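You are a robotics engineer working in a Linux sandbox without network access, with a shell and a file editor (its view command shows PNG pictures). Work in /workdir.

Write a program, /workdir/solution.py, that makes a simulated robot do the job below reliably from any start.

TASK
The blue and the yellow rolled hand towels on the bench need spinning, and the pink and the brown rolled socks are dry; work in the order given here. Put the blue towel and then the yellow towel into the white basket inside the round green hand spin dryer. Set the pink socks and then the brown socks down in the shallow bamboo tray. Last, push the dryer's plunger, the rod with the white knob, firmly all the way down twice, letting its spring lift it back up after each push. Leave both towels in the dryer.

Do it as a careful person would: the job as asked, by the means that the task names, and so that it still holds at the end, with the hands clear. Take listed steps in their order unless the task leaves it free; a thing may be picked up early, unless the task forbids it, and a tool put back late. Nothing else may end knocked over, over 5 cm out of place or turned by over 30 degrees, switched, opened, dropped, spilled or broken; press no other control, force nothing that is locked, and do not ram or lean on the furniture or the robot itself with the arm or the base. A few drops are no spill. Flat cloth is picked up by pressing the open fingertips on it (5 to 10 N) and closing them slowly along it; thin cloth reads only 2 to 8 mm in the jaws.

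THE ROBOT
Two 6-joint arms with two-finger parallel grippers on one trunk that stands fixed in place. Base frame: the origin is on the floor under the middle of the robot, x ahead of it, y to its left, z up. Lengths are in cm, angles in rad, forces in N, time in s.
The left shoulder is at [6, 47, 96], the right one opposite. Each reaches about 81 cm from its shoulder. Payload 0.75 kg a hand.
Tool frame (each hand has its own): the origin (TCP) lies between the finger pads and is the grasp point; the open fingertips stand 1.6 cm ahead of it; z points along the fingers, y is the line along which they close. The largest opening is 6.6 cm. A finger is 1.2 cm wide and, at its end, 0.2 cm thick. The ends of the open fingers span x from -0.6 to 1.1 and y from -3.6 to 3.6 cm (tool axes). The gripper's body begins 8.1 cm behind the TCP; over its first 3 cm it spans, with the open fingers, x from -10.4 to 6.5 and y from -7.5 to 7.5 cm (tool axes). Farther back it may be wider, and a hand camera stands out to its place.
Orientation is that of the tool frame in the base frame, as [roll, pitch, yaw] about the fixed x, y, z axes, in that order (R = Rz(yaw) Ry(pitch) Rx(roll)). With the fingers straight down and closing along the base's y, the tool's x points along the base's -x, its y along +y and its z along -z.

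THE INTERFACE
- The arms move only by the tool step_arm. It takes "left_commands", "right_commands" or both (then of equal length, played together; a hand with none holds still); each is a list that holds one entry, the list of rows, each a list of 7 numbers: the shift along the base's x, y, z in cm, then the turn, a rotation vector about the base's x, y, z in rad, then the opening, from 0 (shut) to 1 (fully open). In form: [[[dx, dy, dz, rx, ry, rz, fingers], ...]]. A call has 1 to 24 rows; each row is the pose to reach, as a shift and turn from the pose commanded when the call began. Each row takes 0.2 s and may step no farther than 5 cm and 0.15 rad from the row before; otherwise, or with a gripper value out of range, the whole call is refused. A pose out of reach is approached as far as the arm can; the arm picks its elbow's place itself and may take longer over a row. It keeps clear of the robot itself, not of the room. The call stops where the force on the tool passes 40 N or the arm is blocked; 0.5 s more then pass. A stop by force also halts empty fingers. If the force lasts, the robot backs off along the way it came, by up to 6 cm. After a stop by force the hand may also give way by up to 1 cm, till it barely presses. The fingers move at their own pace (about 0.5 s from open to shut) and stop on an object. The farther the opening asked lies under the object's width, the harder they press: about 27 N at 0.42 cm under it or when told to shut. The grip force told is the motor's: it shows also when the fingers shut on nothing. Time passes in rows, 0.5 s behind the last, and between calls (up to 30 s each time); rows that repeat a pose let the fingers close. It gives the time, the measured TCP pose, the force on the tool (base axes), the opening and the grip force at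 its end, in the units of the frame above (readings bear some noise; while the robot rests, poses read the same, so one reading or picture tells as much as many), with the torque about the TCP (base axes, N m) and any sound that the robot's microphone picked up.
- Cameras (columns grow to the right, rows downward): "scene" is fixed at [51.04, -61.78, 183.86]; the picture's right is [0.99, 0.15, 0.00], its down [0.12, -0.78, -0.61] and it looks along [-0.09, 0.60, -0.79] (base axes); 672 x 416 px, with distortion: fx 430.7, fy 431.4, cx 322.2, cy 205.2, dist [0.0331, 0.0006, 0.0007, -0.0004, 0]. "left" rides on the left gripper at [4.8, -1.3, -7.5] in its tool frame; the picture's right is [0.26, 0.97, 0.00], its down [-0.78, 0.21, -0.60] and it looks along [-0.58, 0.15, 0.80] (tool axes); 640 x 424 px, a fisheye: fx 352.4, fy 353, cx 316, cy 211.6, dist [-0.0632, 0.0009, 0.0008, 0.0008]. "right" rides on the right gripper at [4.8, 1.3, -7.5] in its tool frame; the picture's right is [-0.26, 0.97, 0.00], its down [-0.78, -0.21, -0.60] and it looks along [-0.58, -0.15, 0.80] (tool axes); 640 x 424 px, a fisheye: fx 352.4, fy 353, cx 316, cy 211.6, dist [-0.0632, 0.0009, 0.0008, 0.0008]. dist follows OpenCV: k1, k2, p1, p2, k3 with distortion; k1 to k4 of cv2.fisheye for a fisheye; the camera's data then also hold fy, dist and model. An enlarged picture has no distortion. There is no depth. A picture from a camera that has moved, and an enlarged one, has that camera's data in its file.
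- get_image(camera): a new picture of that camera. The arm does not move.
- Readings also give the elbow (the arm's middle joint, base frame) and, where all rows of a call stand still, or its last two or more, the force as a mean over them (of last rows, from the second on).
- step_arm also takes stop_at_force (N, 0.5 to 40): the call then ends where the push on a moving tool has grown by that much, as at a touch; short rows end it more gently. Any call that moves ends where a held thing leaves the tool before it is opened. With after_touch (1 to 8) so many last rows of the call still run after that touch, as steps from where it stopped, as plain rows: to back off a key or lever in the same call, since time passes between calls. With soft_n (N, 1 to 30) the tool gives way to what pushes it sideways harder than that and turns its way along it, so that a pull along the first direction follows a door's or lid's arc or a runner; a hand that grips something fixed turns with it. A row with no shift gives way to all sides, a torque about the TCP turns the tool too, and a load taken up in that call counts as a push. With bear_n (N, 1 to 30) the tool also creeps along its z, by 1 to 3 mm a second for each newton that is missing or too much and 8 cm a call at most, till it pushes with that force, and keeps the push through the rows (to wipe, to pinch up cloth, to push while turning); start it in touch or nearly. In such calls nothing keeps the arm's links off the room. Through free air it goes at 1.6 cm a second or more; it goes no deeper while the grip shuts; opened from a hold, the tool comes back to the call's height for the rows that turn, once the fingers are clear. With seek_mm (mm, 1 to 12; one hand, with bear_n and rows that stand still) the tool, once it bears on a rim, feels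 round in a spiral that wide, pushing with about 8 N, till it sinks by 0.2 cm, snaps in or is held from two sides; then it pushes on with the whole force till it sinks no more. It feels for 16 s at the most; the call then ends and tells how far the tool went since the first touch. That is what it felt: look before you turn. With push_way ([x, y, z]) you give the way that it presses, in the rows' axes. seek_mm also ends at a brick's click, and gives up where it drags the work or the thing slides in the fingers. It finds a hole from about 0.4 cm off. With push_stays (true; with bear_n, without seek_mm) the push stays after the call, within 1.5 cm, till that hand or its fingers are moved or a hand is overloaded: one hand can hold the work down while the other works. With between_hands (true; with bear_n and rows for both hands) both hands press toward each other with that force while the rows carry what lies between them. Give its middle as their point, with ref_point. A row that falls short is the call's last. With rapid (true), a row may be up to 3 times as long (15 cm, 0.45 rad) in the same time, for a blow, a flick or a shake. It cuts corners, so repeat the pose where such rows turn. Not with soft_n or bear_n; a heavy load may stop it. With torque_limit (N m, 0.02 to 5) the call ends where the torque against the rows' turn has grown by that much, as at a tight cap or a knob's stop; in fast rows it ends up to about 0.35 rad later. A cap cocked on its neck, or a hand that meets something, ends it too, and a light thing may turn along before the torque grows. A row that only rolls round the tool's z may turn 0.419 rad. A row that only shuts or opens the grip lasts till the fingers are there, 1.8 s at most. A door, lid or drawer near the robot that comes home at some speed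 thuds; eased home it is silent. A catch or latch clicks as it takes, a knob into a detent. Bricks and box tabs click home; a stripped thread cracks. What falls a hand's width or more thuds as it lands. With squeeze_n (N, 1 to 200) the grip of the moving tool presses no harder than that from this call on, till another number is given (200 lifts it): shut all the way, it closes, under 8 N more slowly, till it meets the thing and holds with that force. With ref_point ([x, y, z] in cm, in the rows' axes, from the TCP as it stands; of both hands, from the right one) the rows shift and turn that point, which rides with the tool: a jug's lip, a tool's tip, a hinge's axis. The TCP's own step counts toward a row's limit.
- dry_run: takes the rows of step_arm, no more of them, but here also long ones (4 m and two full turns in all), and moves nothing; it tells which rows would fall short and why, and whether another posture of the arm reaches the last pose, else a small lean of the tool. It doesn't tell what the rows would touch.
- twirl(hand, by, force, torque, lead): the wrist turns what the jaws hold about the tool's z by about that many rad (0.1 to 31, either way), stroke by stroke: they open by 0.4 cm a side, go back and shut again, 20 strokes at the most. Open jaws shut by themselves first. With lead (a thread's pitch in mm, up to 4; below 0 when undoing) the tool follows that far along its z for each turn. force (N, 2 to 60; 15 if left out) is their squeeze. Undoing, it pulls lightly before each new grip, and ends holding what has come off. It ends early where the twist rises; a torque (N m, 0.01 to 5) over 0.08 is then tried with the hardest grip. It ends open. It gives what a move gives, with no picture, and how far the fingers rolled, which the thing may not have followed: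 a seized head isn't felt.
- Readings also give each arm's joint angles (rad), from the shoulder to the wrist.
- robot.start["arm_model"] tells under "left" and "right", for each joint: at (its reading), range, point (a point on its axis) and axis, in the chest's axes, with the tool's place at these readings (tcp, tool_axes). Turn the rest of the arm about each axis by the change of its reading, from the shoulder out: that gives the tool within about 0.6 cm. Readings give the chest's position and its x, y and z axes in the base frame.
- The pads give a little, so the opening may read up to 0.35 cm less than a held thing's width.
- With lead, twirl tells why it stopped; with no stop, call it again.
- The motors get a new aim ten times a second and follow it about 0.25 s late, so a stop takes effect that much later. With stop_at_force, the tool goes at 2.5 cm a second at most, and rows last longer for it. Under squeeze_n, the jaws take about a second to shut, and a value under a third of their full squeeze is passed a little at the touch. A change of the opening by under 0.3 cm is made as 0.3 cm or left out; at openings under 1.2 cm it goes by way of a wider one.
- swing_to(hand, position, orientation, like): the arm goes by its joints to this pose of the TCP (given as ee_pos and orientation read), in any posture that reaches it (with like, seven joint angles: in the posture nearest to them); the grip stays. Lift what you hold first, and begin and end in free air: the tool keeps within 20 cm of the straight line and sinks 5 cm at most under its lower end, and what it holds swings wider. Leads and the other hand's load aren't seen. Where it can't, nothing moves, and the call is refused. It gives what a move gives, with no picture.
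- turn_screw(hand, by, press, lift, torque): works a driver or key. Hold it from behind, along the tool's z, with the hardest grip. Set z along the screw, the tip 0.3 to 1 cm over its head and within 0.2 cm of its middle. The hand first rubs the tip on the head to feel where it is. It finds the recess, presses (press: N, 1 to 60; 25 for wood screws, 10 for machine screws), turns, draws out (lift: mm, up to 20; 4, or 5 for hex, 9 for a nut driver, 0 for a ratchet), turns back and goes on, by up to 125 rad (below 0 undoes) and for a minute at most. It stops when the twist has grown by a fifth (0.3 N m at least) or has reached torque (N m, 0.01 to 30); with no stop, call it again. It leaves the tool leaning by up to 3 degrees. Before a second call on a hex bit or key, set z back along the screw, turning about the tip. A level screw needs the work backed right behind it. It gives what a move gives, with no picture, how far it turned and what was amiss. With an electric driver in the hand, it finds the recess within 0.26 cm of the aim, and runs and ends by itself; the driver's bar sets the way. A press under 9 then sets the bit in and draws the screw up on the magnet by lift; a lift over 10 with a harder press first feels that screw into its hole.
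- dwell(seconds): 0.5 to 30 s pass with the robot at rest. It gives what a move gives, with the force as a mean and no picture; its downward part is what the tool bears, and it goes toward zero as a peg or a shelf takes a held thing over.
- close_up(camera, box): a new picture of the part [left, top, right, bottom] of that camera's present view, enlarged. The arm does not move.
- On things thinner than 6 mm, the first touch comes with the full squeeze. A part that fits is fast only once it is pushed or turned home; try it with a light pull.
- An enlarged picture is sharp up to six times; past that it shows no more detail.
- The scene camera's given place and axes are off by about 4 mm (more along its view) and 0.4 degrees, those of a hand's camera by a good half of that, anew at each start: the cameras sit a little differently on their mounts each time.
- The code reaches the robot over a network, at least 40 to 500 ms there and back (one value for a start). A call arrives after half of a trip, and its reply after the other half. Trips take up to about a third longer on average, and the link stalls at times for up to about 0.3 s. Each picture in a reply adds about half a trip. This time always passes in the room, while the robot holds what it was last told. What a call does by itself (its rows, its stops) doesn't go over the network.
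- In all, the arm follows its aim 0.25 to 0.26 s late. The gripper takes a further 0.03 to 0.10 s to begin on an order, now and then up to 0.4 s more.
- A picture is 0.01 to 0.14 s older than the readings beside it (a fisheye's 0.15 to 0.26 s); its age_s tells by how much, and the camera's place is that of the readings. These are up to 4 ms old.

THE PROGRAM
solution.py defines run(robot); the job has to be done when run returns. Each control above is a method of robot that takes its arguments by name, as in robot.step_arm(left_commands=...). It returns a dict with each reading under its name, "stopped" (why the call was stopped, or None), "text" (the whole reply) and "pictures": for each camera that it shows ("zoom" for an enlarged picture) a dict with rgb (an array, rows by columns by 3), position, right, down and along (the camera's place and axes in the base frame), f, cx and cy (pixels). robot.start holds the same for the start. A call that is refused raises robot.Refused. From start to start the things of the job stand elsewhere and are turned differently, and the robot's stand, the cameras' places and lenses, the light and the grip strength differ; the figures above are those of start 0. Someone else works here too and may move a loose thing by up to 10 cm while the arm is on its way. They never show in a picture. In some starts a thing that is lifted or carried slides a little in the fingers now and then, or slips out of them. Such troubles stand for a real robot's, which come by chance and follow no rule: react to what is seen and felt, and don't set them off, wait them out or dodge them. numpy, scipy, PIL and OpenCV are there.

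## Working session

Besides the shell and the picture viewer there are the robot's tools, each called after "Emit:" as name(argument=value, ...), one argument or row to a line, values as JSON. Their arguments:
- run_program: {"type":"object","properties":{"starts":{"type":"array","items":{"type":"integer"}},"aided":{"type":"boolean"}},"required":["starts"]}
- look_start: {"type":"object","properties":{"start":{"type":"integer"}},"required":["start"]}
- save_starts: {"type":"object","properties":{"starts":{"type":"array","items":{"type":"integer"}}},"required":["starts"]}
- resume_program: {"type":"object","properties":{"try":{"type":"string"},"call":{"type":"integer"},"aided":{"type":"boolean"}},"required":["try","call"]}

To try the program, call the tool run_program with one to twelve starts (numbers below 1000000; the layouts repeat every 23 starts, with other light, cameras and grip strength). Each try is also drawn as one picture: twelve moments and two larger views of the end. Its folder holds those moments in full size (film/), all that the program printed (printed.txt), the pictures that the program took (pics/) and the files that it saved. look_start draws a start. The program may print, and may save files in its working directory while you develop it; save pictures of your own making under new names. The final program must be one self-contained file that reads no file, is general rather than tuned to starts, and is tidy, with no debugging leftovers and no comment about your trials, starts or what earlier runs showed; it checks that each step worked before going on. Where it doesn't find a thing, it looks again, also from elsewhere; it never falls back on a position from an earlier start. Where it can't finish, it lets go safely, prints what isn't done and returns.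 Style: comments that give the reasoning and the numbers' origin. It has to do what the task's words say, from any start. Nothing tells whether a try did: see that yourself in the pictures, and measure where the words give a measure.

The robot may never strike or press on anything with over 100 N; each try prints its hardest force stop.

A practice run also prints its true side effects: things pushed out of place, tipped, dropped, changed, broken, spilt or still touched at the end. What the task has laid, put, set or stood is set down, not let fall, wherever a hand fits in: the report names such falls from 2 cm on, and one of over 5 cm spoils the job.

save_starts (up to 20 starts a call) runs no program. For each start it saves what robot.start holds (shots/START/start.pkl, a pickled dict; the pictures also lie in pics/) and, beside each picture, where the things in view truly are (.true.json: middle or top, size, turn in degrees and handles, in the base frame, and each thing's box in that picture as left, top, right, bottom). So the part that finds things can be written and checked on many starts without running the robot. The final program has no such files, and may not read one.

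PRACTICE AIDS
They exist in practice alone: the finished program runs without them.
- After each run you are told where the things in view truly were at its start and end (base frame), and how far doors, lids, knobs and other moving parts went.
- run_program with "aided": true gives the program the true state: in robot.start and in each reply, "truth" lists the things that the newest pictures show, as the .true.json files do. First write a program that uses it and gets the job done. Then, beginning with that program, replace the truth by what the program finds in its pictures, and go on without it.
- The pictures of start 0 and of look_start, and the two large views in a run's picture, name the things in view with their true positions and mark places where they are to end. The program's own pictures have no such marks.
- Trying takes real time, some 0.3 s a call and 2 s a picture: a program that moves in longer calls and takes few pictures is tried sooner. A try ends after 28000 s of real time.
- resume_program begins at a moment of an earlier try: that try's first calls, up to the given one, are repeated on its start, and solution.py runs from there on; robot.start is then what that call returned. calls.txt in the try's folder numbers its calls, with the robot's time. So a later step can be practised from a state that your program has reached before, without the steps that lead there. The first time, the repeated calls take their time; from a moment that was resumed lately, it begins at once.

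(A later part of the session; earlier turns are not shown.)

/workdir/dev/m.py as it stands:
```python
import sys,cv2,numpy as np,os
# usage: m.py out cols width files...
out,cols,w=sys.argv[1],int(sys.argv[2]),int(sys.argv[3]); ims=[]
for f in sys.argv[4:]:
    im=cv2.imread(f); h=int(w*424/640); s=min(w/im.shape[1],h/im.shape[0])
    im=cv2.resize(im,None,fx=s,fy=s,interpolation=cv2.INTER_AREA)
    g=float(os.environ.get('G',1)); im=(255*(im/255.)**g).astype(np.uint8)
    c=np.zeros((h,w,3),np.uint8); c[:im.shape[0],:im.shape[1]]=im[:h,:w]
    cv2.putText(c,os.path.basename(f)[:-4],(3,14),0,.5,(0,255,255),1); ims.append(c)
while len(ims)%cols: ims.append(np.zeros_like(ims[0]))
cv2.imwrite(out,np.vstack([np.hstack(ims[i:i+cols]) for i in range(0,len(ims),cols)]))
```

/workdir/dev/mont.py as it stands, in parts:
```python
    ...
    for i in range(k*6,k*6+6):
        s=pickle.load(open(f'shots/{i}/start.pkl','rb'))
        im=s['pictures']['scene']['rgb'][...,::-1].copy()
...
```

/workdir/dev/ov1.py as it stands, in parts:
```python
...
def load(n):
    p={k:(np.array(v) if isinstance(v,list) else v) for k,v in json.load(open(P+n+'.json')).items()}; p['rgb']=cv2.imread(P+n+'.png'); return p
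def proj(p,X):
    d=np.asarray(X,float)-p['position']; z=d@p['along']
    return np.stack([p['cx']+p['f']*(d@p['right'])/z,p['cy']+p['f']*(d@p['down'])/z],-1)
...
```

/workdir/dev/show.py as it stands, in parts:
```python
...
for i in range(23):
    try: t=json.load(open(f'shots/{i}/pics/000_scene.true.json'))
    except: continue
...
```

View /workdir/dev/a.png

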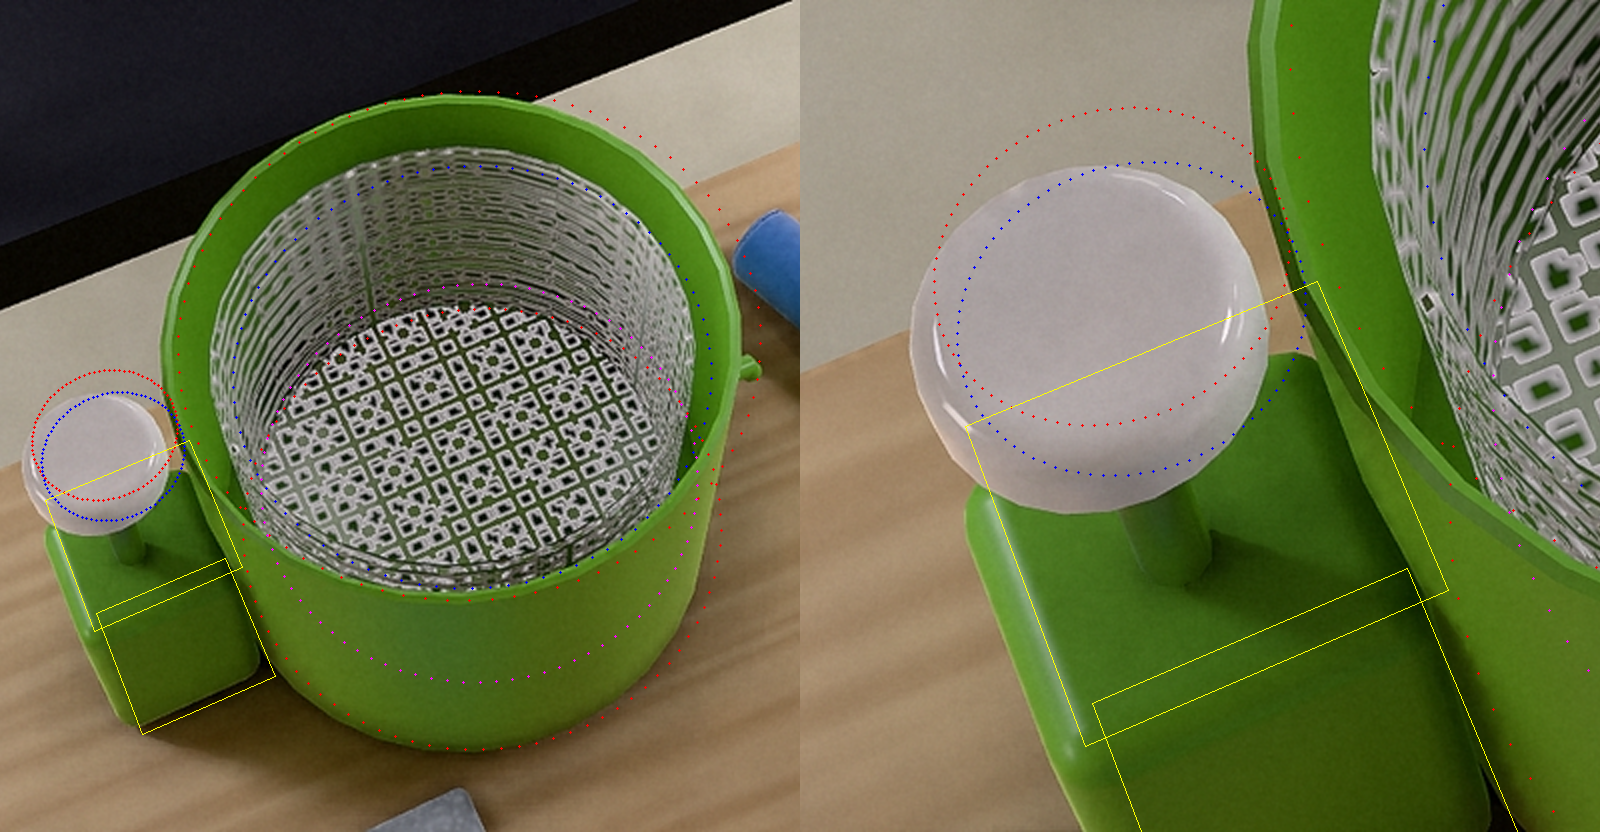

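```bash
cd /workdir
cat > dev/lib0.py <<'E'
import numpy as np, pickle, time, cv2
from scipy.spatial.transform import Rotation as Rot
UP=np.array([0,0,1.])
L1=np.hypot(5.955,30); B1=np.arctan2(5.955,30); L2=30.; L3=19.97
def Rz(a):
    a=np.asarray(a,float);c,s,o=np.cos(a),np.sin(a),np.zeros_like(a)
    return np.stack([np.stack([c,-s,o],-1),np.stack([s,c,o],-1),np.stack([o,o,o+1],-1)],-2)
def Ry(a):
    a=np.asarray(a,float);c,s,o=np.cos(a),np.sin(a),np.zeros_like(a)
    return np.stack([np.stack([c,o,s],-1),np.stack([o,o+1,o],-1),np.stack([-s,o,c],-1)],-2)
SH={'left':np.array([6,47,96.]),'right':np.array([6,-47,96.])}
def fk(side,q):
    q=np.asarray(q,float);A=Rz(q[...,0])
    e=SH[side]+L1*(A@Ry(q[...,1]+B1))[...,2]
    F=A@Ry(q[...,1]+q[...,2])@Rz(q[...,3]); w=e+L2*F[...,2]
    R=F@Ry(q[...,4])@Rz(q[...,5]); return w+L3*R[...,2],R
def ik(side,p,R):
    w=p-L3*R[...,2]-SH[side]; q0=np.arctan2(w[...,1],w[...,0]); d=np.linalg.norm(w,axis=-1)
    bend=np.arccos(np.clip((d*d-L1*L1-L2*L2)/(2*L1*L2),-1,1))
    q1=np.arccos(w[...,2]/d)-np.arctan2(L2*np.sin(bend),L1+L2*np.cos(bend))-B1; q2=bend+B1
    M=np.swapaxes(Rz(q0)@Ry(q1+q2),-1,-2)@R
    return np.stack([q0,q1,q2,np.arctan2(M[...,1,2],M[...,0,2]),np.arccos(np.clip(M[...,2,2],-1,1)),np.arctan2(M[...,2,1],-M[...,2,0])],-1)
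class Arm:
    def __init__(s,robot,side):
        s.robot,s.side=robot,side; s.read(robot.start); s.cp,s.cR=s.p.copy(),s.R.copy(); s.open=1.
    def read(s,r):
        k=s.side; s.r=r; s.p=np.array(r[k+'_ee_pos']); s.R=Rot.from_euler('xyz',r[k+'_orientation']).as_matrix()
        s.F=np.array(r[k+'_wrist_force']); s.w=r[k+'_width']; s.g=r[k+'_grasp_force']
        j=np.delete(r[k+'_joint angles'],2); s.q=j*(np.array([-1,1,1,-1,1,-1]) if k=='left' else 1)
    def send(s,P,Rs,**kw):
        for i in range(0,len(P),24):
            rows=[[*map(float,p-s.cp),*map(float,Rot.from_matrix(R@s.cR.T).as_rotvec()),float(s.open)] for p,R in zip(P[i:i+24],Rs[i:i+24])]
            r=s.robot.step_arm(**{s.side+'_commands':[rows]},**kw); s.read(r)
            s.cp,s.cR=np.array(P[i:i+24][-1]),np.array(Rs[i:i+24][-1])
            if r['stopped']:
                print('STOP',r['stopped']); s.cp,s.cR=s.p.copy(),s.R.copy(); return False
        return True
    def joint(s,p,R,step=4.,**kw):
        a,b=ik(s.side,s.cp,s.cR),ik(s.side,np.array(p,float),R); n=1
        while True:
            P,Rs=fk(s.side,a+(b-a)*np.linspace(0,1,n+1)[:,None])
            if np.linalg.norm(np.diff(P,axis=0),axis=1).max()<step and Rot.from_matrix(Rs[1:]@np.swapaxes(Rs[:-1],1,2)).magnitude().max()<.14: break
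            n+=1
        return s.send(P[1:],Rs[1:],**kw)
    def shift(s,d,step=2.,**kw):
        d=np.array(d,float); n=max(1,int(np.ceil(np.linalg.norm(d)/step)))
        return s.send([s.cp+d*(i+1)/n for i in range(n)],[s.cR]*n,**kw)
    def grip(s,o,n=1,**kw):
        s.open=o; return s.send([s.cp]*n,[s.cR]*n,**kw)
    def show(s,t=''):
        print(t,'t',s.r['t'],'p',s.p,'p-cmd',np.round(s.p-s.cp,2),'dR',np.round(np.degrees(Rot.from_matrix(s.R@s.cR.T).as_rotvec()),1),'F',s.F,'w',s.w,s.g)
def orient(side,p,tilt,spin):
    d=np.array(p)-SH[side]; return Rz(np.arctan2(d[1],d[0]))@Ry(np.pi-np.radians(tilt))@Rz(np.radians(spin))
def things(r,name): return [t for t in r['truth'] if t['name']==name and 'centre' in t]
def axis(t): a=np.radians(t['yaw']+90); return np.array([np.cos(a),np.sin(a),0])
E
cat > dev/p2.py <<'E'
def run(robot):
    s=robot.start; L,Rr=Arm(robot,'left'),Arm(robot,'right'); log=[]
    dr=things(s,'hand spin dryer')[0]; a=np.radians(dr['yaw']); tub=np.array(dr['centre'])-1.3*np.array([np.cos(a),np.sin(a),0])
    blue=things(s,'rolled hand towel')[0]; pink=things(s,'rolled sock pair')[0]
    def snap(A,tag):
        pic=robot.get_image(camera=A.side)['pictures'][A.side]; A.show(tag); print('   fk err',np.round(fk(A.side,A.q)[0]-A.p,2))
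        log.append(dict(tag=tag,side=A.side,pic=pic,p=A.p,R=A.R,q=A.q,F=A.F))
    for k,(d,tilt,spin) in enumerate([((-10,-8,27),10,0),((-8,-6,20),0,0),((-4,-3,18),0,0),((-5,-5,20),10,90),((-5,-5,20),10,-90),((-8,-6,20),0,0)]):
        p=tub+d; Rr.joint(p,orient('right',p,tilt,spin)); snap(Rr,f'tub{k}')
    Rr.joint([30,-47,116],Ry(np.pi))
    c=np.array(pink['centre'])
    for k,(d,tilt,spin) in enumerate([((-5,3,25),0,0),((-3,2,15),0,0),((-3,2,15),0,60),((-3,2,15),0,-60)]):
        p=c+d; L.joint(p,orient('left',p,tilt,spin)); snap(L,f'pink{k}')
    c=np.array(blue['centre']); x=axis(blue); x*=-np.sign(x@(c-SH['left'])); R=np.stack([x,np.cross(-UP,x),-UP],1)
    L.joint(c+[0,0,15],R); snap(L,'b15'); L.shift([0,0,-8]); snap(L,'b7')
    for d in ([.2,0,0],[.2,0,0],[.2,0,0],[-.2,0,0],[-.2,0,0],[-.2,0,0],[0,.2,0],[0,.2,0],[0,.2,0],[0,-.2,0],[0,-.2,0],[0,-.2,0],[0,0,.3],[0,0,.3],[0,0,.3],[0,0,.3],[0,0,-.6],[0,0,-.6]):
        L.shift(d); L.show(str(d))
    L.shift(c+[0,0,4.5]-L.p); snap(L,'b4.5')
    L.shift(c+[0,0,.3]-L.p); snap(L,'b0'); print(things(L.r,'rolled hand towel')[0])
    L.grip(0); snap(L,'shut'); print(things(L.r,'rolled hand towel')[0])
    L.shift([0,0,12]); snap(L,'up'); print(things(L.r,'rolled hand towel')[0])
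    for p,tilt,spin in [((40,20,105),0,0),((40,20,105),0,90),((60,20,105),30,0),((70,20,105),60,0),((35,10,115),60,90)]:
        L.joint(p,orient('left',p,tilt,spin)); snap(L,'held'); print(orient('left',p,tilt,spin)[:,0].round(2),things(robot.get_image(camera='scene'),'rolled hand towel')[0])
    L.joint(c+[0,0,15],R); L.shift([0,0,-12]); L.show('above')
    for i in range(10):
        L.shift([0,0,-.5]); L.show('down'); print(things(robot.get_image(camera='left'),'rolled hand towel')[0]['centre'])
    L.shift([0,0,2]); L.grip(1); L.shift([0,0,15])
    pickle.dump((s,log),open('log.pkl','wb'))
E
cat dev/lib0.py dev/p2.py > solution.py
```

```text
(no output)
```

Emit:
run_program(
  starts=[4],
  aided=true,
)

```text
start 4: the program ran to its end; ended at 99 s after 91 calls; force stops 0; side effects: none; picture: runs/004_start4/film.png
truly, at the start (base frame, cm): rolled hand towel middle [36.9, 6.8, 87.1], turned 110.0 degrees; hand spin dryer middle [40.5, -21.3, 95.0], turned -90.0 degrees; rolled hand towel middle [59.3, 6.6, 87.1], turned 63.0 degrees; rolled sock pair middle [32.2, 17.3, 87.7], turned -39.0 degrees; bamboo tray top [52.0, 25.0, 85.4], turned -90.0 degrees; rolled sock pair middle [34.2, 37.7, 87.7], turned 124.0 degrees; spinner plunger middle [40.5, -36.5, 105.5], slid to -0.0 (shut 0.0, open 7.0); hand spinner basket middle [40.5, -20.0, 94.7], turned to -0.0 degrees (shut 0.0, open 360.0); bamboo tray middle [52.0, 25.0, 85.9], turned -90.0 degrees
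truly, at the end (base frame, cm): rolled hand towel middle [36.8, 6.7, 87.2]; hand spin dryer middle [40.5, -21.3, 95.0], turned -90.0 degrees; rolled hand towel middle [59.3, 6.6, 87.1], turned 63.0 degrees; rolled sock pair middle [32.2, 17.3, 87.7], turned -39.0 degrees; bamboo tray top [52.0, 25.0, 85.4], turned -90.0 degrees; rolled sock pair middle [34.2, 37.7, 87.7], turned 124.0 degrees; spinner plunger middle [40.5, -36.5, 105.5], slid to -0.0 (shut 0.0, open 7.0); hand spinner basket middle [40.5, -20.0, 94.7], turned to -0.0 degrees (shut 0.0, open 360.0); bamboo tray middle [52.0, 25.0, 85.9], turned -90.0 degrees; hot towel cabinet switch middle [78.7, 15.0, 87.8], turned to -10.0 degrees (shut -10.0, open 10.0); hot towel cabinet door middle [78.0, 24.8, 99.3], turned to 0.0 degrees (shut 0.0, open 100.0)
truly, parts that move: spinner plunger slides from 0 (shut) to 70 (open) mm: -0 at the start, -0 to -0 on the way, -0 at the end; hand spinner basket turns from 0 (shut) to 360 (open) degrees: -0 at the start, -0 to -0 on the way, -0 at the end; hot towel cabinet switch turns from -10 (shut) to 10 (open) degrees: -10 at the start, -10 to -10 on the way, -10 at the end; hot towel cabinet door turns from 0 (shut) to 100 (open) degrees: 0 at the start, 0 to 0 on the way, 0 at the end; ultrasonic cleaner start button slides from 0 (shut) to 3 (open) mm: -0 at the start, -0 to -0 on the way, -0 at the end; ultrasonic cleaner lid turns from 0 (shut) to 105 (open) degrees: -0 at the start, -0 to -0 on the way, -0 at the end
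104.1], [42.5, 25.7, 104.3], [34.6, 16.9, 103.0], [37.5, 13.7, 103.3]], 'top_z': 106.8}
held t 67.8 p [ 59.69  19.92 104.26] p-cmd [-0.31 -0.08 -0.74] dR [ 0.6  0.8 -0.2] F [-18.7   8.6  -6.6] w 0.86 28.7
   fk err [-0.01  0.01 -0.08]
[-0.77  0.39 -0.5 ] {'name': 'rolled hand towel', 'centre': [59.8, 19.4, 104.5], 'corners': [[65.9, 18.1, 106.0], [55.7, 24.0, 102.6], [53.6, 20.8, 103.5], [63.7, 14.8, 106.3]], 'top_z': 108.8}
held t 69.9 p [ 69.81  19.86 104.53] p-cmd [-0.19 -0.14 -0.47] dR [0.3 0.6 0.1] F [ 2.5 -0.3  6.4] w 0.86 28.8
   fk err [ 0.01  0.03 -0.06]
[-0.46  0.19 -0.87] {'name': 'rolled hand towel', 'centre': [69.5, 19.0, 104.8], 'corners': [[74.5, 18.3, 108.9], [65.7, 22.5, 101.0], [64.4, 19.6, 100.9], [73.3, 15.4, 108.6]], 'top_z': 111.0}
held t 74.0 p [ 35.63   9.58 113.83] p-cmd [ 0.63 -0.42 -1.17] dR [ 1.2  1.4 -0.4] F [  8.8 -10.8   3.4] w 0.84 28.3
   fk err [0.01 0.03 0.03]
[ 0.79  0.62 -0.  ] {'name': 'rolled hand towel', 'centre': [35.0, 9.2, 113.8], 'corners': [[41.0, 11.6, 114.5], [38.0, 14.9, 114.0], [28.9, 6.8, 113.4], [31.6, 3.6, 113.4]], 'top_z': 116.7}
above t 81.8 p [36.84  6.92 90.15] p-cmd [-0.06  0.12  0.05] dR [ 1.  -0.1 -0.3] F [ 2.1 -2.1  5.4] w 0.86 28.8
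down t 82.7 p [36.83  6.93 89.56] p-cmd [-0.07  0.13 -0.04] dR [ 1.  -0.1 -0.3] F [ 3.2 -2.5  5.4] w 0.86 28.7
[37.0, 6.6, 89.5]
down t 83.9 p [36.84  6.91 89.17] p-cmd [-0.06  0.11  0.07] dR [ 0.9 -0.1 -0.3] F [ 2.4 -2.   4.1] w 0.84 28.3
[37.0, 6.5, 89.1]
down t 85.2 p [36.82  6.91 88.62] p-cmd [-0.08  0.11  0.02] dR [ 0.9 -0.1 -0.3] F [ 2.5 -2.3  4.7] w 0.84 29.0
[37.0, 6.5, 88.6]
down t 86.3 p [36.8   6.91 88.13] p-cmd [-0.1   0.11  0.03] dR [ 0.9 -0.1 -0.4] F [ 1.6 -2.4  5.8] w 0.84 28.4
[37.0, 6.5, 88.1]
down t 87.6 p [36.82  6.91 87.65] p-cmd [-0.08  0.11  0.05] dR [ 0.9 -0.1 -0.4] F [ 1.3 -2.3  5.5] w 0.84 28.6
[37.0, 6.5, 87.6]
down t 88.8 p [36.76  6.93 87.19] p-cmd [-0.14  0.13  0.09] dR [ 0.8 -0.1 -0.3] F [ 3.1 -4.1  7. ] w 0.86 29.1
[37.0, 6.5, 87.3]
down t 90.0 p [36.81  6.87 86.95] p-cmd [-0.09  0.07  0.35] dR [ 0.5 -0.4 -0.3] F [ 2.1 -4.  10.1] w 0.88 29.2
[37.0, 6.5, 87.2]
down t 91.2 p [36.86  6.82 86.9 ] p-cmd [-0.04  0.02  0.8 ] dR [ 0.5 -0.5 -0.3] F [ 3.  -3.6 15.4] w 0.9 28.7
[37.0, 6.4, 87.1]
down t 92.4 p [36.9   6.77 86.87] p-cmd [-0.   -0.03  1.27] dR [ 0.2 -0.8 -0.3] F [ 4.1 -6.4 20.7] w 0.92 29.3
[37.0, 6.4, 87.1]
down t 93.6 p [36.91  6.74 86.86] p-cmd [ 0.01 -0.06  1.76] dR [ 0.  -1.  -0.3] F [ 2.2 -2.1 25.8] w 0.96 29.2
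[37.0, 6.4, 87.1]
```

```bash
cd /workdir; grep -v "fk err" runs/004_start4/printed.txt | head -46 | cut -c1-260; ls runs/004_start4 runs/004_start4/pics | grep -v json | tr '\n' ' '; python3 - <<'E'
import pickle,cv2
s,log=pickle.load(open('runs/004_start4/log.pkl','rb'))
import os; os.makedirs('dev/t',exist_ok=True)
for i,l in enumerate(log): cv2.imwrite(f'dev/t/{i:02d}_{l["tag"]}.png',l['pic']['rgb'][...,::-1])
E
G=0.8 python3 dev/m.py dev/a.png 4 400 dev/t/0[0-4]* dev/t/0[6-9]* dev/t/1[0-6]*
```

```text
tub0 t 1.9 p [ 30.48 -28.26 121.82] p-cmd [-0.02 -0.26 -0.18] dR [-0.1  0.1 -0.4] F [ -8.4  -6.7 -16.5] w 6.6 0.1
tub1 t 3.2 p [ 32.28 -26.12 115.46] p-cmd [-0.22 -0.12  0.46] dR [ 0.7 -0.5 -0.1] F [2.4 0.2 8.4] w 6.6 0.1
tub2 t 4.7 p [ 36.07 -23.22 112.82] p-cmd [-0.43 -0.22 -0.18] dR [-0.   0.4  0.1] F [-13.6  -9.8  -9.5] w 6.6 0.1
tub3 t 8.1 p [ 35.71 -24.57 114.22] p-cmd [ 0.21  0.43 -0.78] dR [-1.6  1.   0.6] F [12.6  9.6 10.5] w 6.6 0.1
tub4 t 13.7 p [ 35.62 -24.88 114.26] p-cmd [ 0.12  0.12 -0.74] dR [-0.5  1.8 -0.2] F [ 1.2  0.3 -3.5] w 6.6 0.1
tub5 t 17.1 p [ 32.55 -26.07 114.65] p-cmd [ 0.05 -0.07 -0.35] dR [-0.1  0.3  0.2] F [ -8.7  -8.7 -12.9] w 6.6 0.0
pink0 t 21.9 p [ 27.07  20.61 112.58] p-cmd [-0.13  0.31 -0.12] dR [0.5 0.3 0.5] F [-7.   9.4 -7.2] w 6.6 0.1
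pink1 t 23.4 p [ 28.94  19.36 103.09] p-cmd [-0.26  0.06  0.39] dR [-0.  -0.1 -0.2] F [ 0.5 -1.5  5.5] w 6.6 0.1
pink2 t 26.1 p [ 29.02  19.36 102.66] p-cmd [-0.18  0.06 -0.04] dR [-0.2  0.5  0.4] F [-2.1  1.2  0. ] w 6.6 0.0
pink3 t 30.1 p [ 29.05  19.48 102.63] p-cmd [-0.15  0.18 -0.07] dR [ 0.6 -0.1 -0.2] F [-5.4  7.4 -2.7] w 6.6 0.0
b15 t 32.1 p [ 36.77   7.04 101.82] p-cmd [-0.13  0.24 -0.28] dR [ 0.9 -0.2 -0.1] F [-12.   18.1  -7.3] w 6.6 0.0
b7 t 33.9 p [36.81  6.93 94.06] p-cmd [-0.09  0.13 -0.04] dR [ 0.9 -0.2 -0.2] F [ 2.3 -2.6  5.5] w 6.6 0.1
[0.2, 0, 0] t 35.1 p [36.78  6.94 93.95] p-cmd [-0.32  0.14 -0.15] dR [ 0.9 -0.2 -0.1] F [-2.4  3.9  2.4] w 6.6 0.0
[0.2, 0, 0] t 36.1 p [36.89  6.96 93.73] p-cmd [-0.41  0.16 -0.37] dR [ 1.  -0.2 -0.1] F [-12.2  14.2  -2.6] w 6.6 0.1
[0.2, 0, 0] t 37.0 p [37.13  6.94 93.74] p-cmd [-0.37  0.14 -0.36] dR [ 0.8 -0.2 -0.1] F [-13.2  15.4  -4.5] w 6.6 0.0
[-0.2, 0, 0] t 37.9 p [37.14  6.93 93.75] p-cmd [-0.16  0.13 -0.35] dR [ 0.8 -0.2 -0.1] F [-8.8 12.2 -2.2] w 6.6 0.1
[-0.2, 0, 0] t 38.8 p [37.14  6.93 93.74] p-cmd [ 0.04  0.13 -0.36] dR [ 0.8 -0.2 -0.1] F [ 2.2 -2.9  2.8] w 6.6 0.0
[-0.2, 0, 0] t 39.7 p [36.95  6.94 93.62] p-cmd [ 0.05  0.14 -0.48] dR [ 1.1 -0.  -0.1] F [ 5.6 -6.9  4.6] w 6.6 0.2
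[0, 0.2, 0] t 40.6 p [36.8   7.1  93.27] p-cmd [-0.1   0.1  -0.83] dR [ 1.4  0.2 -0.1] F [  7.1 -10.3   3.5] w 6.6 0.1
[0, 0.2, 0] t 41.5 p [36.75  7.23 93.01] p-cmd [-0.15  0.03 -1.09] dR [ 1.7  0.4 -0.1] F [  8.3 -11.5   3.2] w 6.6 0.1
[0, 0.2, 0] t 42.4 p [36.65  7.39 92.65] p-cmd [-0.25 -0.01 -1.45] dR [ 1.9  0.6 -0.1] F [  9.4 -13.4   1.7] w 6.6 0.0
[0, -0.2, 0] t 43.3 p [36.67  7.42 92.66] p-cmd [-0.23  0.22 -1.44] dR [ 1.9  0.6 -0.1] F [ 4.1 -4.4 -1.6] w 6.6 0.0
[0, -0.2, 0] t 44.2 p [36.72  7.37 92.74] p-cmd [-0.18  0.37 -1.36] dR [ 1.8  0.5 -0.1] F [-5.8  7.1 -5.4] w 6.6 0.0
[0, -0.2, 0] t 45.1 p [36.77  7.11 93.12] p-cmd [-0.13  0.31 -0.98] dR [ 1.4  0.2 -0.1] F [-6.5  9.4 -3.9] w 6.6 0.1
[0, 0, 0.3] t 46.0 p [36.74  7.12 93.3 ] p-cmd [-0.16  0.32 -1.1 ] dR [ 1.5  0.3 -0.1] F [-6.9 10.6 -5.3] w 6.6 0.0
[0, 0, 0.3] t 46.9 p [36.74  7.15 93.46] p-cmd [-0.16  0.35 -1.24] dR [ 1.7  0.4 -0.1] F [-5.8  8.9 -5.9] w 6.6 0.0
[0, 0, 0.3] t 47.9 p [36.8   7.01 93.91] p-cmd [-0.1   0.21 -1.09] dR [ 1.5  0.3 -0.1] F [-7.  10.2 -6.1] w 6.6 0.0
[0, 0, 0.3] t 48.8 p [36.75  7.07 94.02] p-cmd [-0.15  0.27 -1.28] dR [ 1.7  0.4 -0.1] F [-6.3  8.4 -5.4] w 6.6 0.0
[0, 0, -0.6] t 49.7 p [36.81  6.94 93.98] p-cmd [-0.09  0.14 -0.72] dR [ 1.3  0.2 -0.1] F [ 7.1 -9.3  4.5] w 6.6 0.0
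[0, 0, -0.6] t 50.6 p [36.81  6.97 93.53] p-cmd [-0.09  0.17 -0.57] dR [ 1.2  0.  -0.1] F [ 6.2 -7.1  5. ] w 6.6 0.1
b4.5 t 51.5 p [36.9   6.82 92.29] p-cmd [-0.09  0.19  0.12] dR [ 0.7 -0.4 -0.1] F [ 1.8 -2.2  5.5] w 6.6 0.1
b0 t 53.1 p [36.86  6.78 87.36] p-cmd [-0.13  0.17  0.08] dR [ 0.6 -0.3  0. ] F [ 2.1 -1.6  4.8] w 6.6 0.0
{'name': 'rolled hand towel', 'centre': [36.9, 6.8, 87.1], 'size': [4.2, 12.5, 4.1], 'yaw': 110.0, 'tilt': 0, 'foot_top_z': [85.0, 89.1]}
shut t 54.9 p [36.91  6.75 87.25] p-cmd [-0.08  0.14 -0.03] dR [ 0.6 -0.4  0. ] F [ 3.9 -4.1  6.7] w 0.96 27.2
{'name': 'rolled hand towel', 'centre': [37.0, 6.5, 87.2], 'corners': [[43.4, 6.5, 87.6], [42.0, 10.5, 87.6], [30.7, 6.5, 86.8], [32.1, 2.5, 87.6]], 'top_z': 89.5}
up t 57.2 p [36.84  6.77 96.86] p-cmd [-0.15  0.16 -2.42] dR [2.7 1.3 0.2] F [-0.4  0.3 -8. ] w 0.88 28.8
{'name': 'rolled hand towel', 'centre': [37.0, 6.5, 96.7], 'corners': [[43.4, 6.7, 96.9], [41.9, 10.6, 97.1], [30.7, 6.5, 96.7], [32.2, 2.4, 97.1]], 'top_z': 99.1}
held t 59.8 p [ 40.27  19.62 103.6 ] p-cmd [ 0.27 -0.38 -1.4 ] dR [0.9 1.  0.1] F [ 14.1 -11.5   2.7] w 0.88 29.3
[-0.78  0.62 -0.  ] {'name': 'rolled hand towel', 'centre': [40.5, 19.5, 103.5], 'corners': [[46.6, 17.4, 103.5], [37.4, 25.0, 103.7], [34.5, 21.9, 103.4], [43.8, 14.1, 103.4]], 'top_z': 106.1}
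held t 63.6 p [ 39.96  19.9  103.9 ] p-cmd [-0.04 -0.1  -1.1 ] dR [0.8 2.1 0.2] F [ 2.2 -2.8 -1.6] w 0.86 28.5
[ 0.62  0.78 -0.  ] {'name': 'rolled hand towel', 'centre': [40.1, 19.7, 103.9], 'corners': [[45.6, 22.7, 104.1], [42.5, 25.7, 104.3], [34.6, 16.9, 103.0], [37.5, 13.7, 103.3]], 'top_z': 106.8}
held t 67.8 p [ 59.69  19.92 104.26] p-cmd [-0.31 -0.08 -0.74] dR [ 0.6  0.8 -0.2] F [-18.7   8.6  -6.6] w 0.86 28.7
[-0.77  0.39 -0.5 ] {'name': 'rolled hand towel', 'centre': [59.8, 19.4, 104.5], 'corners': [[65.9, 18.1, 106.0], [55.7, 24.0, 102.6], [53.6, 20.8, 103.5], [63.7, 14.8, 106.3]], 'top_z': 108.8}
held t 69.9 p [ 69.81  19.86 104.53] p-cmd [-0.19 -0.14 -0.47] dR [0.3 0.6 0.1] F [ 2.5 -0.3  6.4] w 0.86 28.8
[-0.46  0.19 -0.87] {'name': 'rolled hand towel', 'centre': [69.5, 19.0, 104.8], 'corners': [[74.5, 18.3, 108.9], [65.7, 22.5, 101.0], [64.4, 19.6, 100.9], [73.3, 15.4, 108.6]], 'top_z': 111.0}
held t 74.0 p [ 35.63   9.58 113.83] p-cmd [ 0.63 -0.42 -1.17] dR [ 1.2  1.4 -0.4] F [  8.8 -10.8   3.4] w 0.84 28.3
runs/004_start4: calls.txt film film.png log.pkl pics printed.txt solution.py  runs/004_start4/pics: 000_left.png 000_right.png 000_scene.png 002_right.png 004_right.png 006_right.png 009_right.png 012_right.png 014_right.png 018_left.png 020_left.png 023_left.png 025_left.png 028_left.png 030_left.png 053_left.png 055_left.png 058_left.png 060_left.png 062_left.png 064_scene.png 066_left.png 067_scene.png 069_left.png 070_scene.png 072_left.png 073_scene.png 075_left.png 076_scene.png 081_left.png 083_left.png 086_left.png 088_left.png 090_left.png 092_left.png 094_left.png 097_left.png 099_left.png 101_left.png 
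```

View /workdir/dev/a.png

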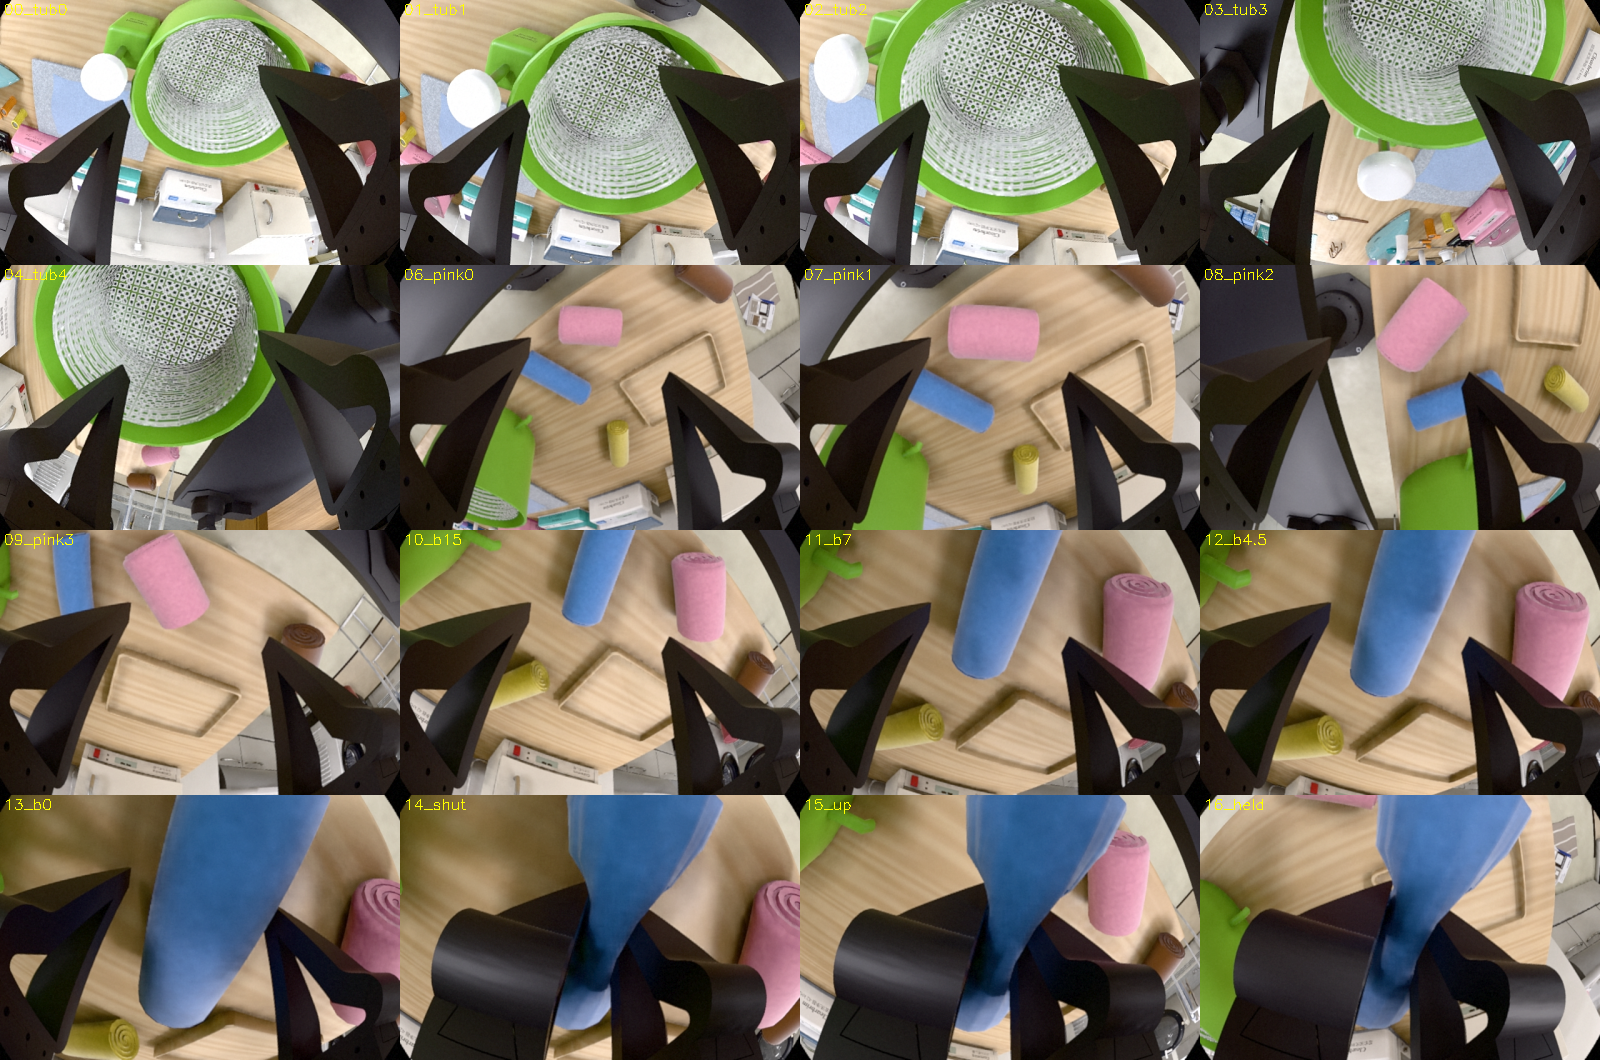

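```bash
cd /workdir
cat > dev/col.py <<'E'
import pickle,json,numpy as np,cv2
def proj(p,X):
    d=np.asarray(X,float)-p['position']; z=d@p['along']; x,y=d@p['right']/z,d@p['down']/z
    k=p['dist']; r2=x*x+y*y; g=1+k[0]*r2+k[1]*r2*r2
    return np.stack([p['cx']+p['f']*x*g,p['cy']+p['fy']*y*g],-1)
W=800; img=np.full((W,2*W,3),255,np.uint8)
for i in range(40):
    s=pickle.load(open(f'shots/{i}/start.pkl','rb')); p=s['pictures']['scene']; T=json.load(open(f'shots/{i}/pics/000_scene.true.json'))['things']
    tr=[t for t in T if t['name']=='bamboo tray'][0]['top']
    poly=proj(p,[[tr[0]+a,tr[1]+b,85] for a,b in [(-24,-60),(20,-28),(20,15),(-24,15)]])
    m=np.zeros(p['rgb'].shape[:2],np.uint8); cv2.fillPoly(m,[poly.astype(np.int32)],1)
    rgb=cv2.GaussianBlur(p['rgb'].astype(np.float32),(0,0),1.)
    g=cv2.morphologyEx(rgb,cv2.MORPH_GRADIENT,np.ones((3,3))).max(2)
    px=rgb[(m>0)&(g<30)]; L=np.log(px+4); med=np.median(L,0)
    if i%4==0: print(i,np.exp(med).round())
    for k,LL in enumerate([L,L-med]):
        u=LL[:,0]-LL[:,1]; v=LL[:,2]-LL[:,1]
        X=np.clip((u+1.5)/3*W,0,W-1).astype(int)+k*W; Y=np.clip((1.3-v)/4*W,0,W-1).astype(int)
        img[Y,X]=px[:,::-1]
for k in range(2):
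    for u in np.arange(-1.5,1.5,.5): x=int((u+1.5)/3*W)+k*W; cv2.line(img,(x,0),(x,W),(150,150,150)); cv2.putText(img,str(u),(x,W-5),0,.4,(0,0,0))
    for v in np.arange(-2.5,1.3,.5): y=int((1.3-v)/4*W); cv2.line(img,(0,y),(2*W,y),(150,150,150)); cv2.putText(img,str(v),(k*W,y),0,.4,(0,0,0))
cv2.imwrite('dev/a.png',img)
E
python3 dev/col.py
```

```text
0 [134. 121.  93.]
4 [165. 147. 123.]
8 [173. 147. 104.]
12 [144. 123.  91.]
16 [155. 132.  95.]
20 [157. 133. 101.]
24 [146. 123.  80.]
28 [159. 133. 101.]
32 [164. 146. 117.]
36 [139. 117.  90.]
```

View /workdir/dev/a.png

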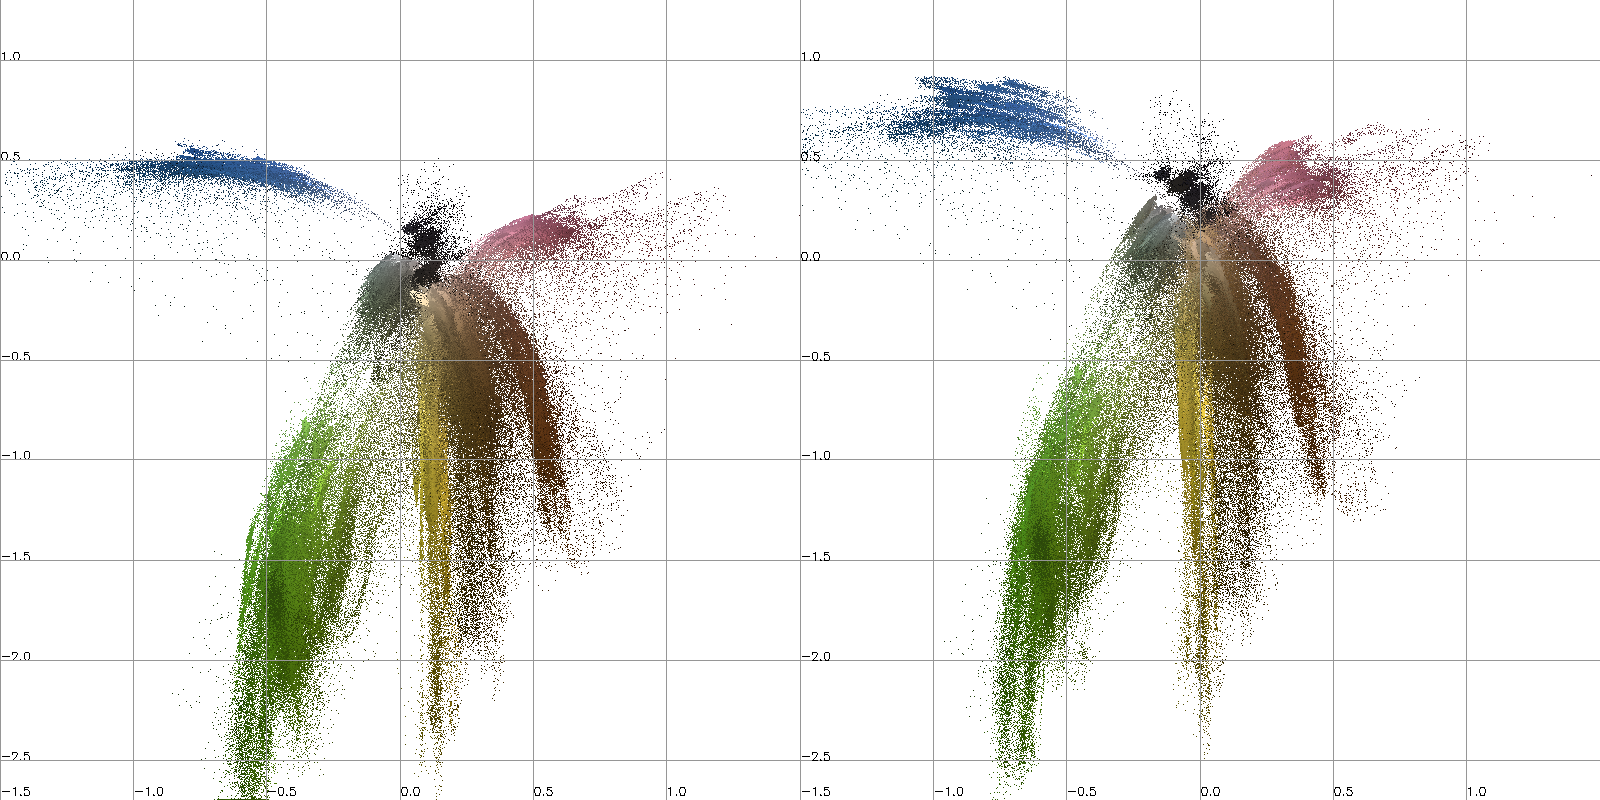

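```bash
cd /workdir; cat > dev/col2.py <<'E'
import pickle,json,numpy as np,cv2
def proj(p,X):
    d=np.asarray(X,float)-p['position']; z=d@p['along']; x,y=d@p['right']/z,d@p['down']/z
    k=p['dist']; r2=x*x+y*y; g=1+k[0]*r2+k[1]*r2*r2
    return np.stack([p['cx']+p['f']*x*g,p['cy']+p['fy']*y*g],-1)
W=700; img=np.full((W,2*W,3),255,np.uint8)
for i in range(40):
    s=pickle.load(open(f'shots/{i}/start.pkl','rb')); p=s['pictures']['scene']; T=json.load(open(f'shots/{i}/pics/000_scene.true.json'))['things']
    tr=[t for t in T if t['name']=='bamboo tray'][0]['top']
    poly=proj(p,[[tr[0]+a,tr[1]+b,85] for a,b in [(-24,-30),(20,-28),(20,15),(-24,15)]])
    m=np.zeros(p['rgb'].shape[:2],np.uint8); cv2.fillPoly(m,[poly.astype(np.int32)],1)
    rgb=cv2.GaussianBlur(p['rgb'].astype(np.float32),(0,0),1.); hsv=cv2.cvtColor(rgb/255,cv2.COLOR_RGB2HSV)
    g=cv2.morphologyEx(rgb,cv2.MORPH_GRADIENT,np.ones((3,3))).max(2)
    sel=(m>0)&(g<25)&(hsv[...,2]>.1); px=rgb[sel]; h=hsv[sel]; h[:,0]=(h[:,0]+60)%360-60
    wood=(h[:,0]>20)&(h[:,0]<45)&(h[:,1]>.2); med=np.median(h[wood],0); print(i,med.round(2),end='; ')
    for k,hh in enumerate([h[:,0],h[:,0]-med[0]+33]):
        X=np.clip((hh+40)/130*W,0,W-1).astype(int)+k*W; Y=np.clip(h[:,1]*W,0,W-1).astype(int)
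        img[Y,X]=px[:,::-1]
for k in range(2):
    for u in np.arange(-40,90,10): x=int((u+40)/130*W)+k*W; cv2.line(img,(x,0),(x,W),(150,150,150)); cv2.putText(img,str(u),(x,12),0,.4,(0,0,0))
for v in np.arange(0,1,.2): y=int(v*W); cv2.line(img,(0,y),(2*W,y),(150,150,150))
cv2.imwrite('dev/a.png',img)
E
python3 dev/col2.py
```

```text
0 [33.97  0.37  0.62]; 1 [33.4   0.41  0.64]; 2 [30.73  0.42  0.54]; 3 [36.2   0.39  0.6 ]; 4 [29.7   0.35  0.81]; 5 [33.88  0.4   0.56]; 6 [32.54  0.33  0.57]; 7 [31.17  0.39  0.63]; 8 [35.05  0.4   0.71]; 9 [35.44  0.36  0.68]; 10 [34.28  0.32  0.6 ]; 11 [32.21  0.44  0.68]; 12 [31.85  0.36  0.6 ]; 13 [28.45  0.38  0.89]; 14 [40.13  0.38  0.58]; 15 [31.33  0.41  0.76]; 16 [35.12  0.38  0.63]; 17 [34.91  0.31  0.8 ]; 18 [33.52  0.43  0.6 ]; 19 [29.94  0.35  0.69]; 20 [34.79  0.36  0.62]; 21 [35.13  0.32  0.94]; 22 [33.96  0.44  0.53]; 23 [31.53  0.47  0.63]; 24 [35.73  0.44  0.6 ]; 25 [29.3   0.37  0.79]; 26 [33.19  0.38  0.65]; 27 [31.17  0.37  0.62]; 28 [30.86  0.36  0.64]; 29 [31.39  0.36  0.68]; 30 [33.59  0.45  0.62]; 31 [34.84  0.37  0.6 ]; 32 [31.09  0.32  0.7 ]; 33 [37.26  0.36  0.81]; 34 [33.51  0.44  0.62]; 35 [32.41  0.43  0.62]; 36 [31.71  0.4   0.61]; 37 [31.46  0.38  0.64]; 38 [33.75  0.34  0.52]; 39 [34.82  0.3   0.67]; 
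```

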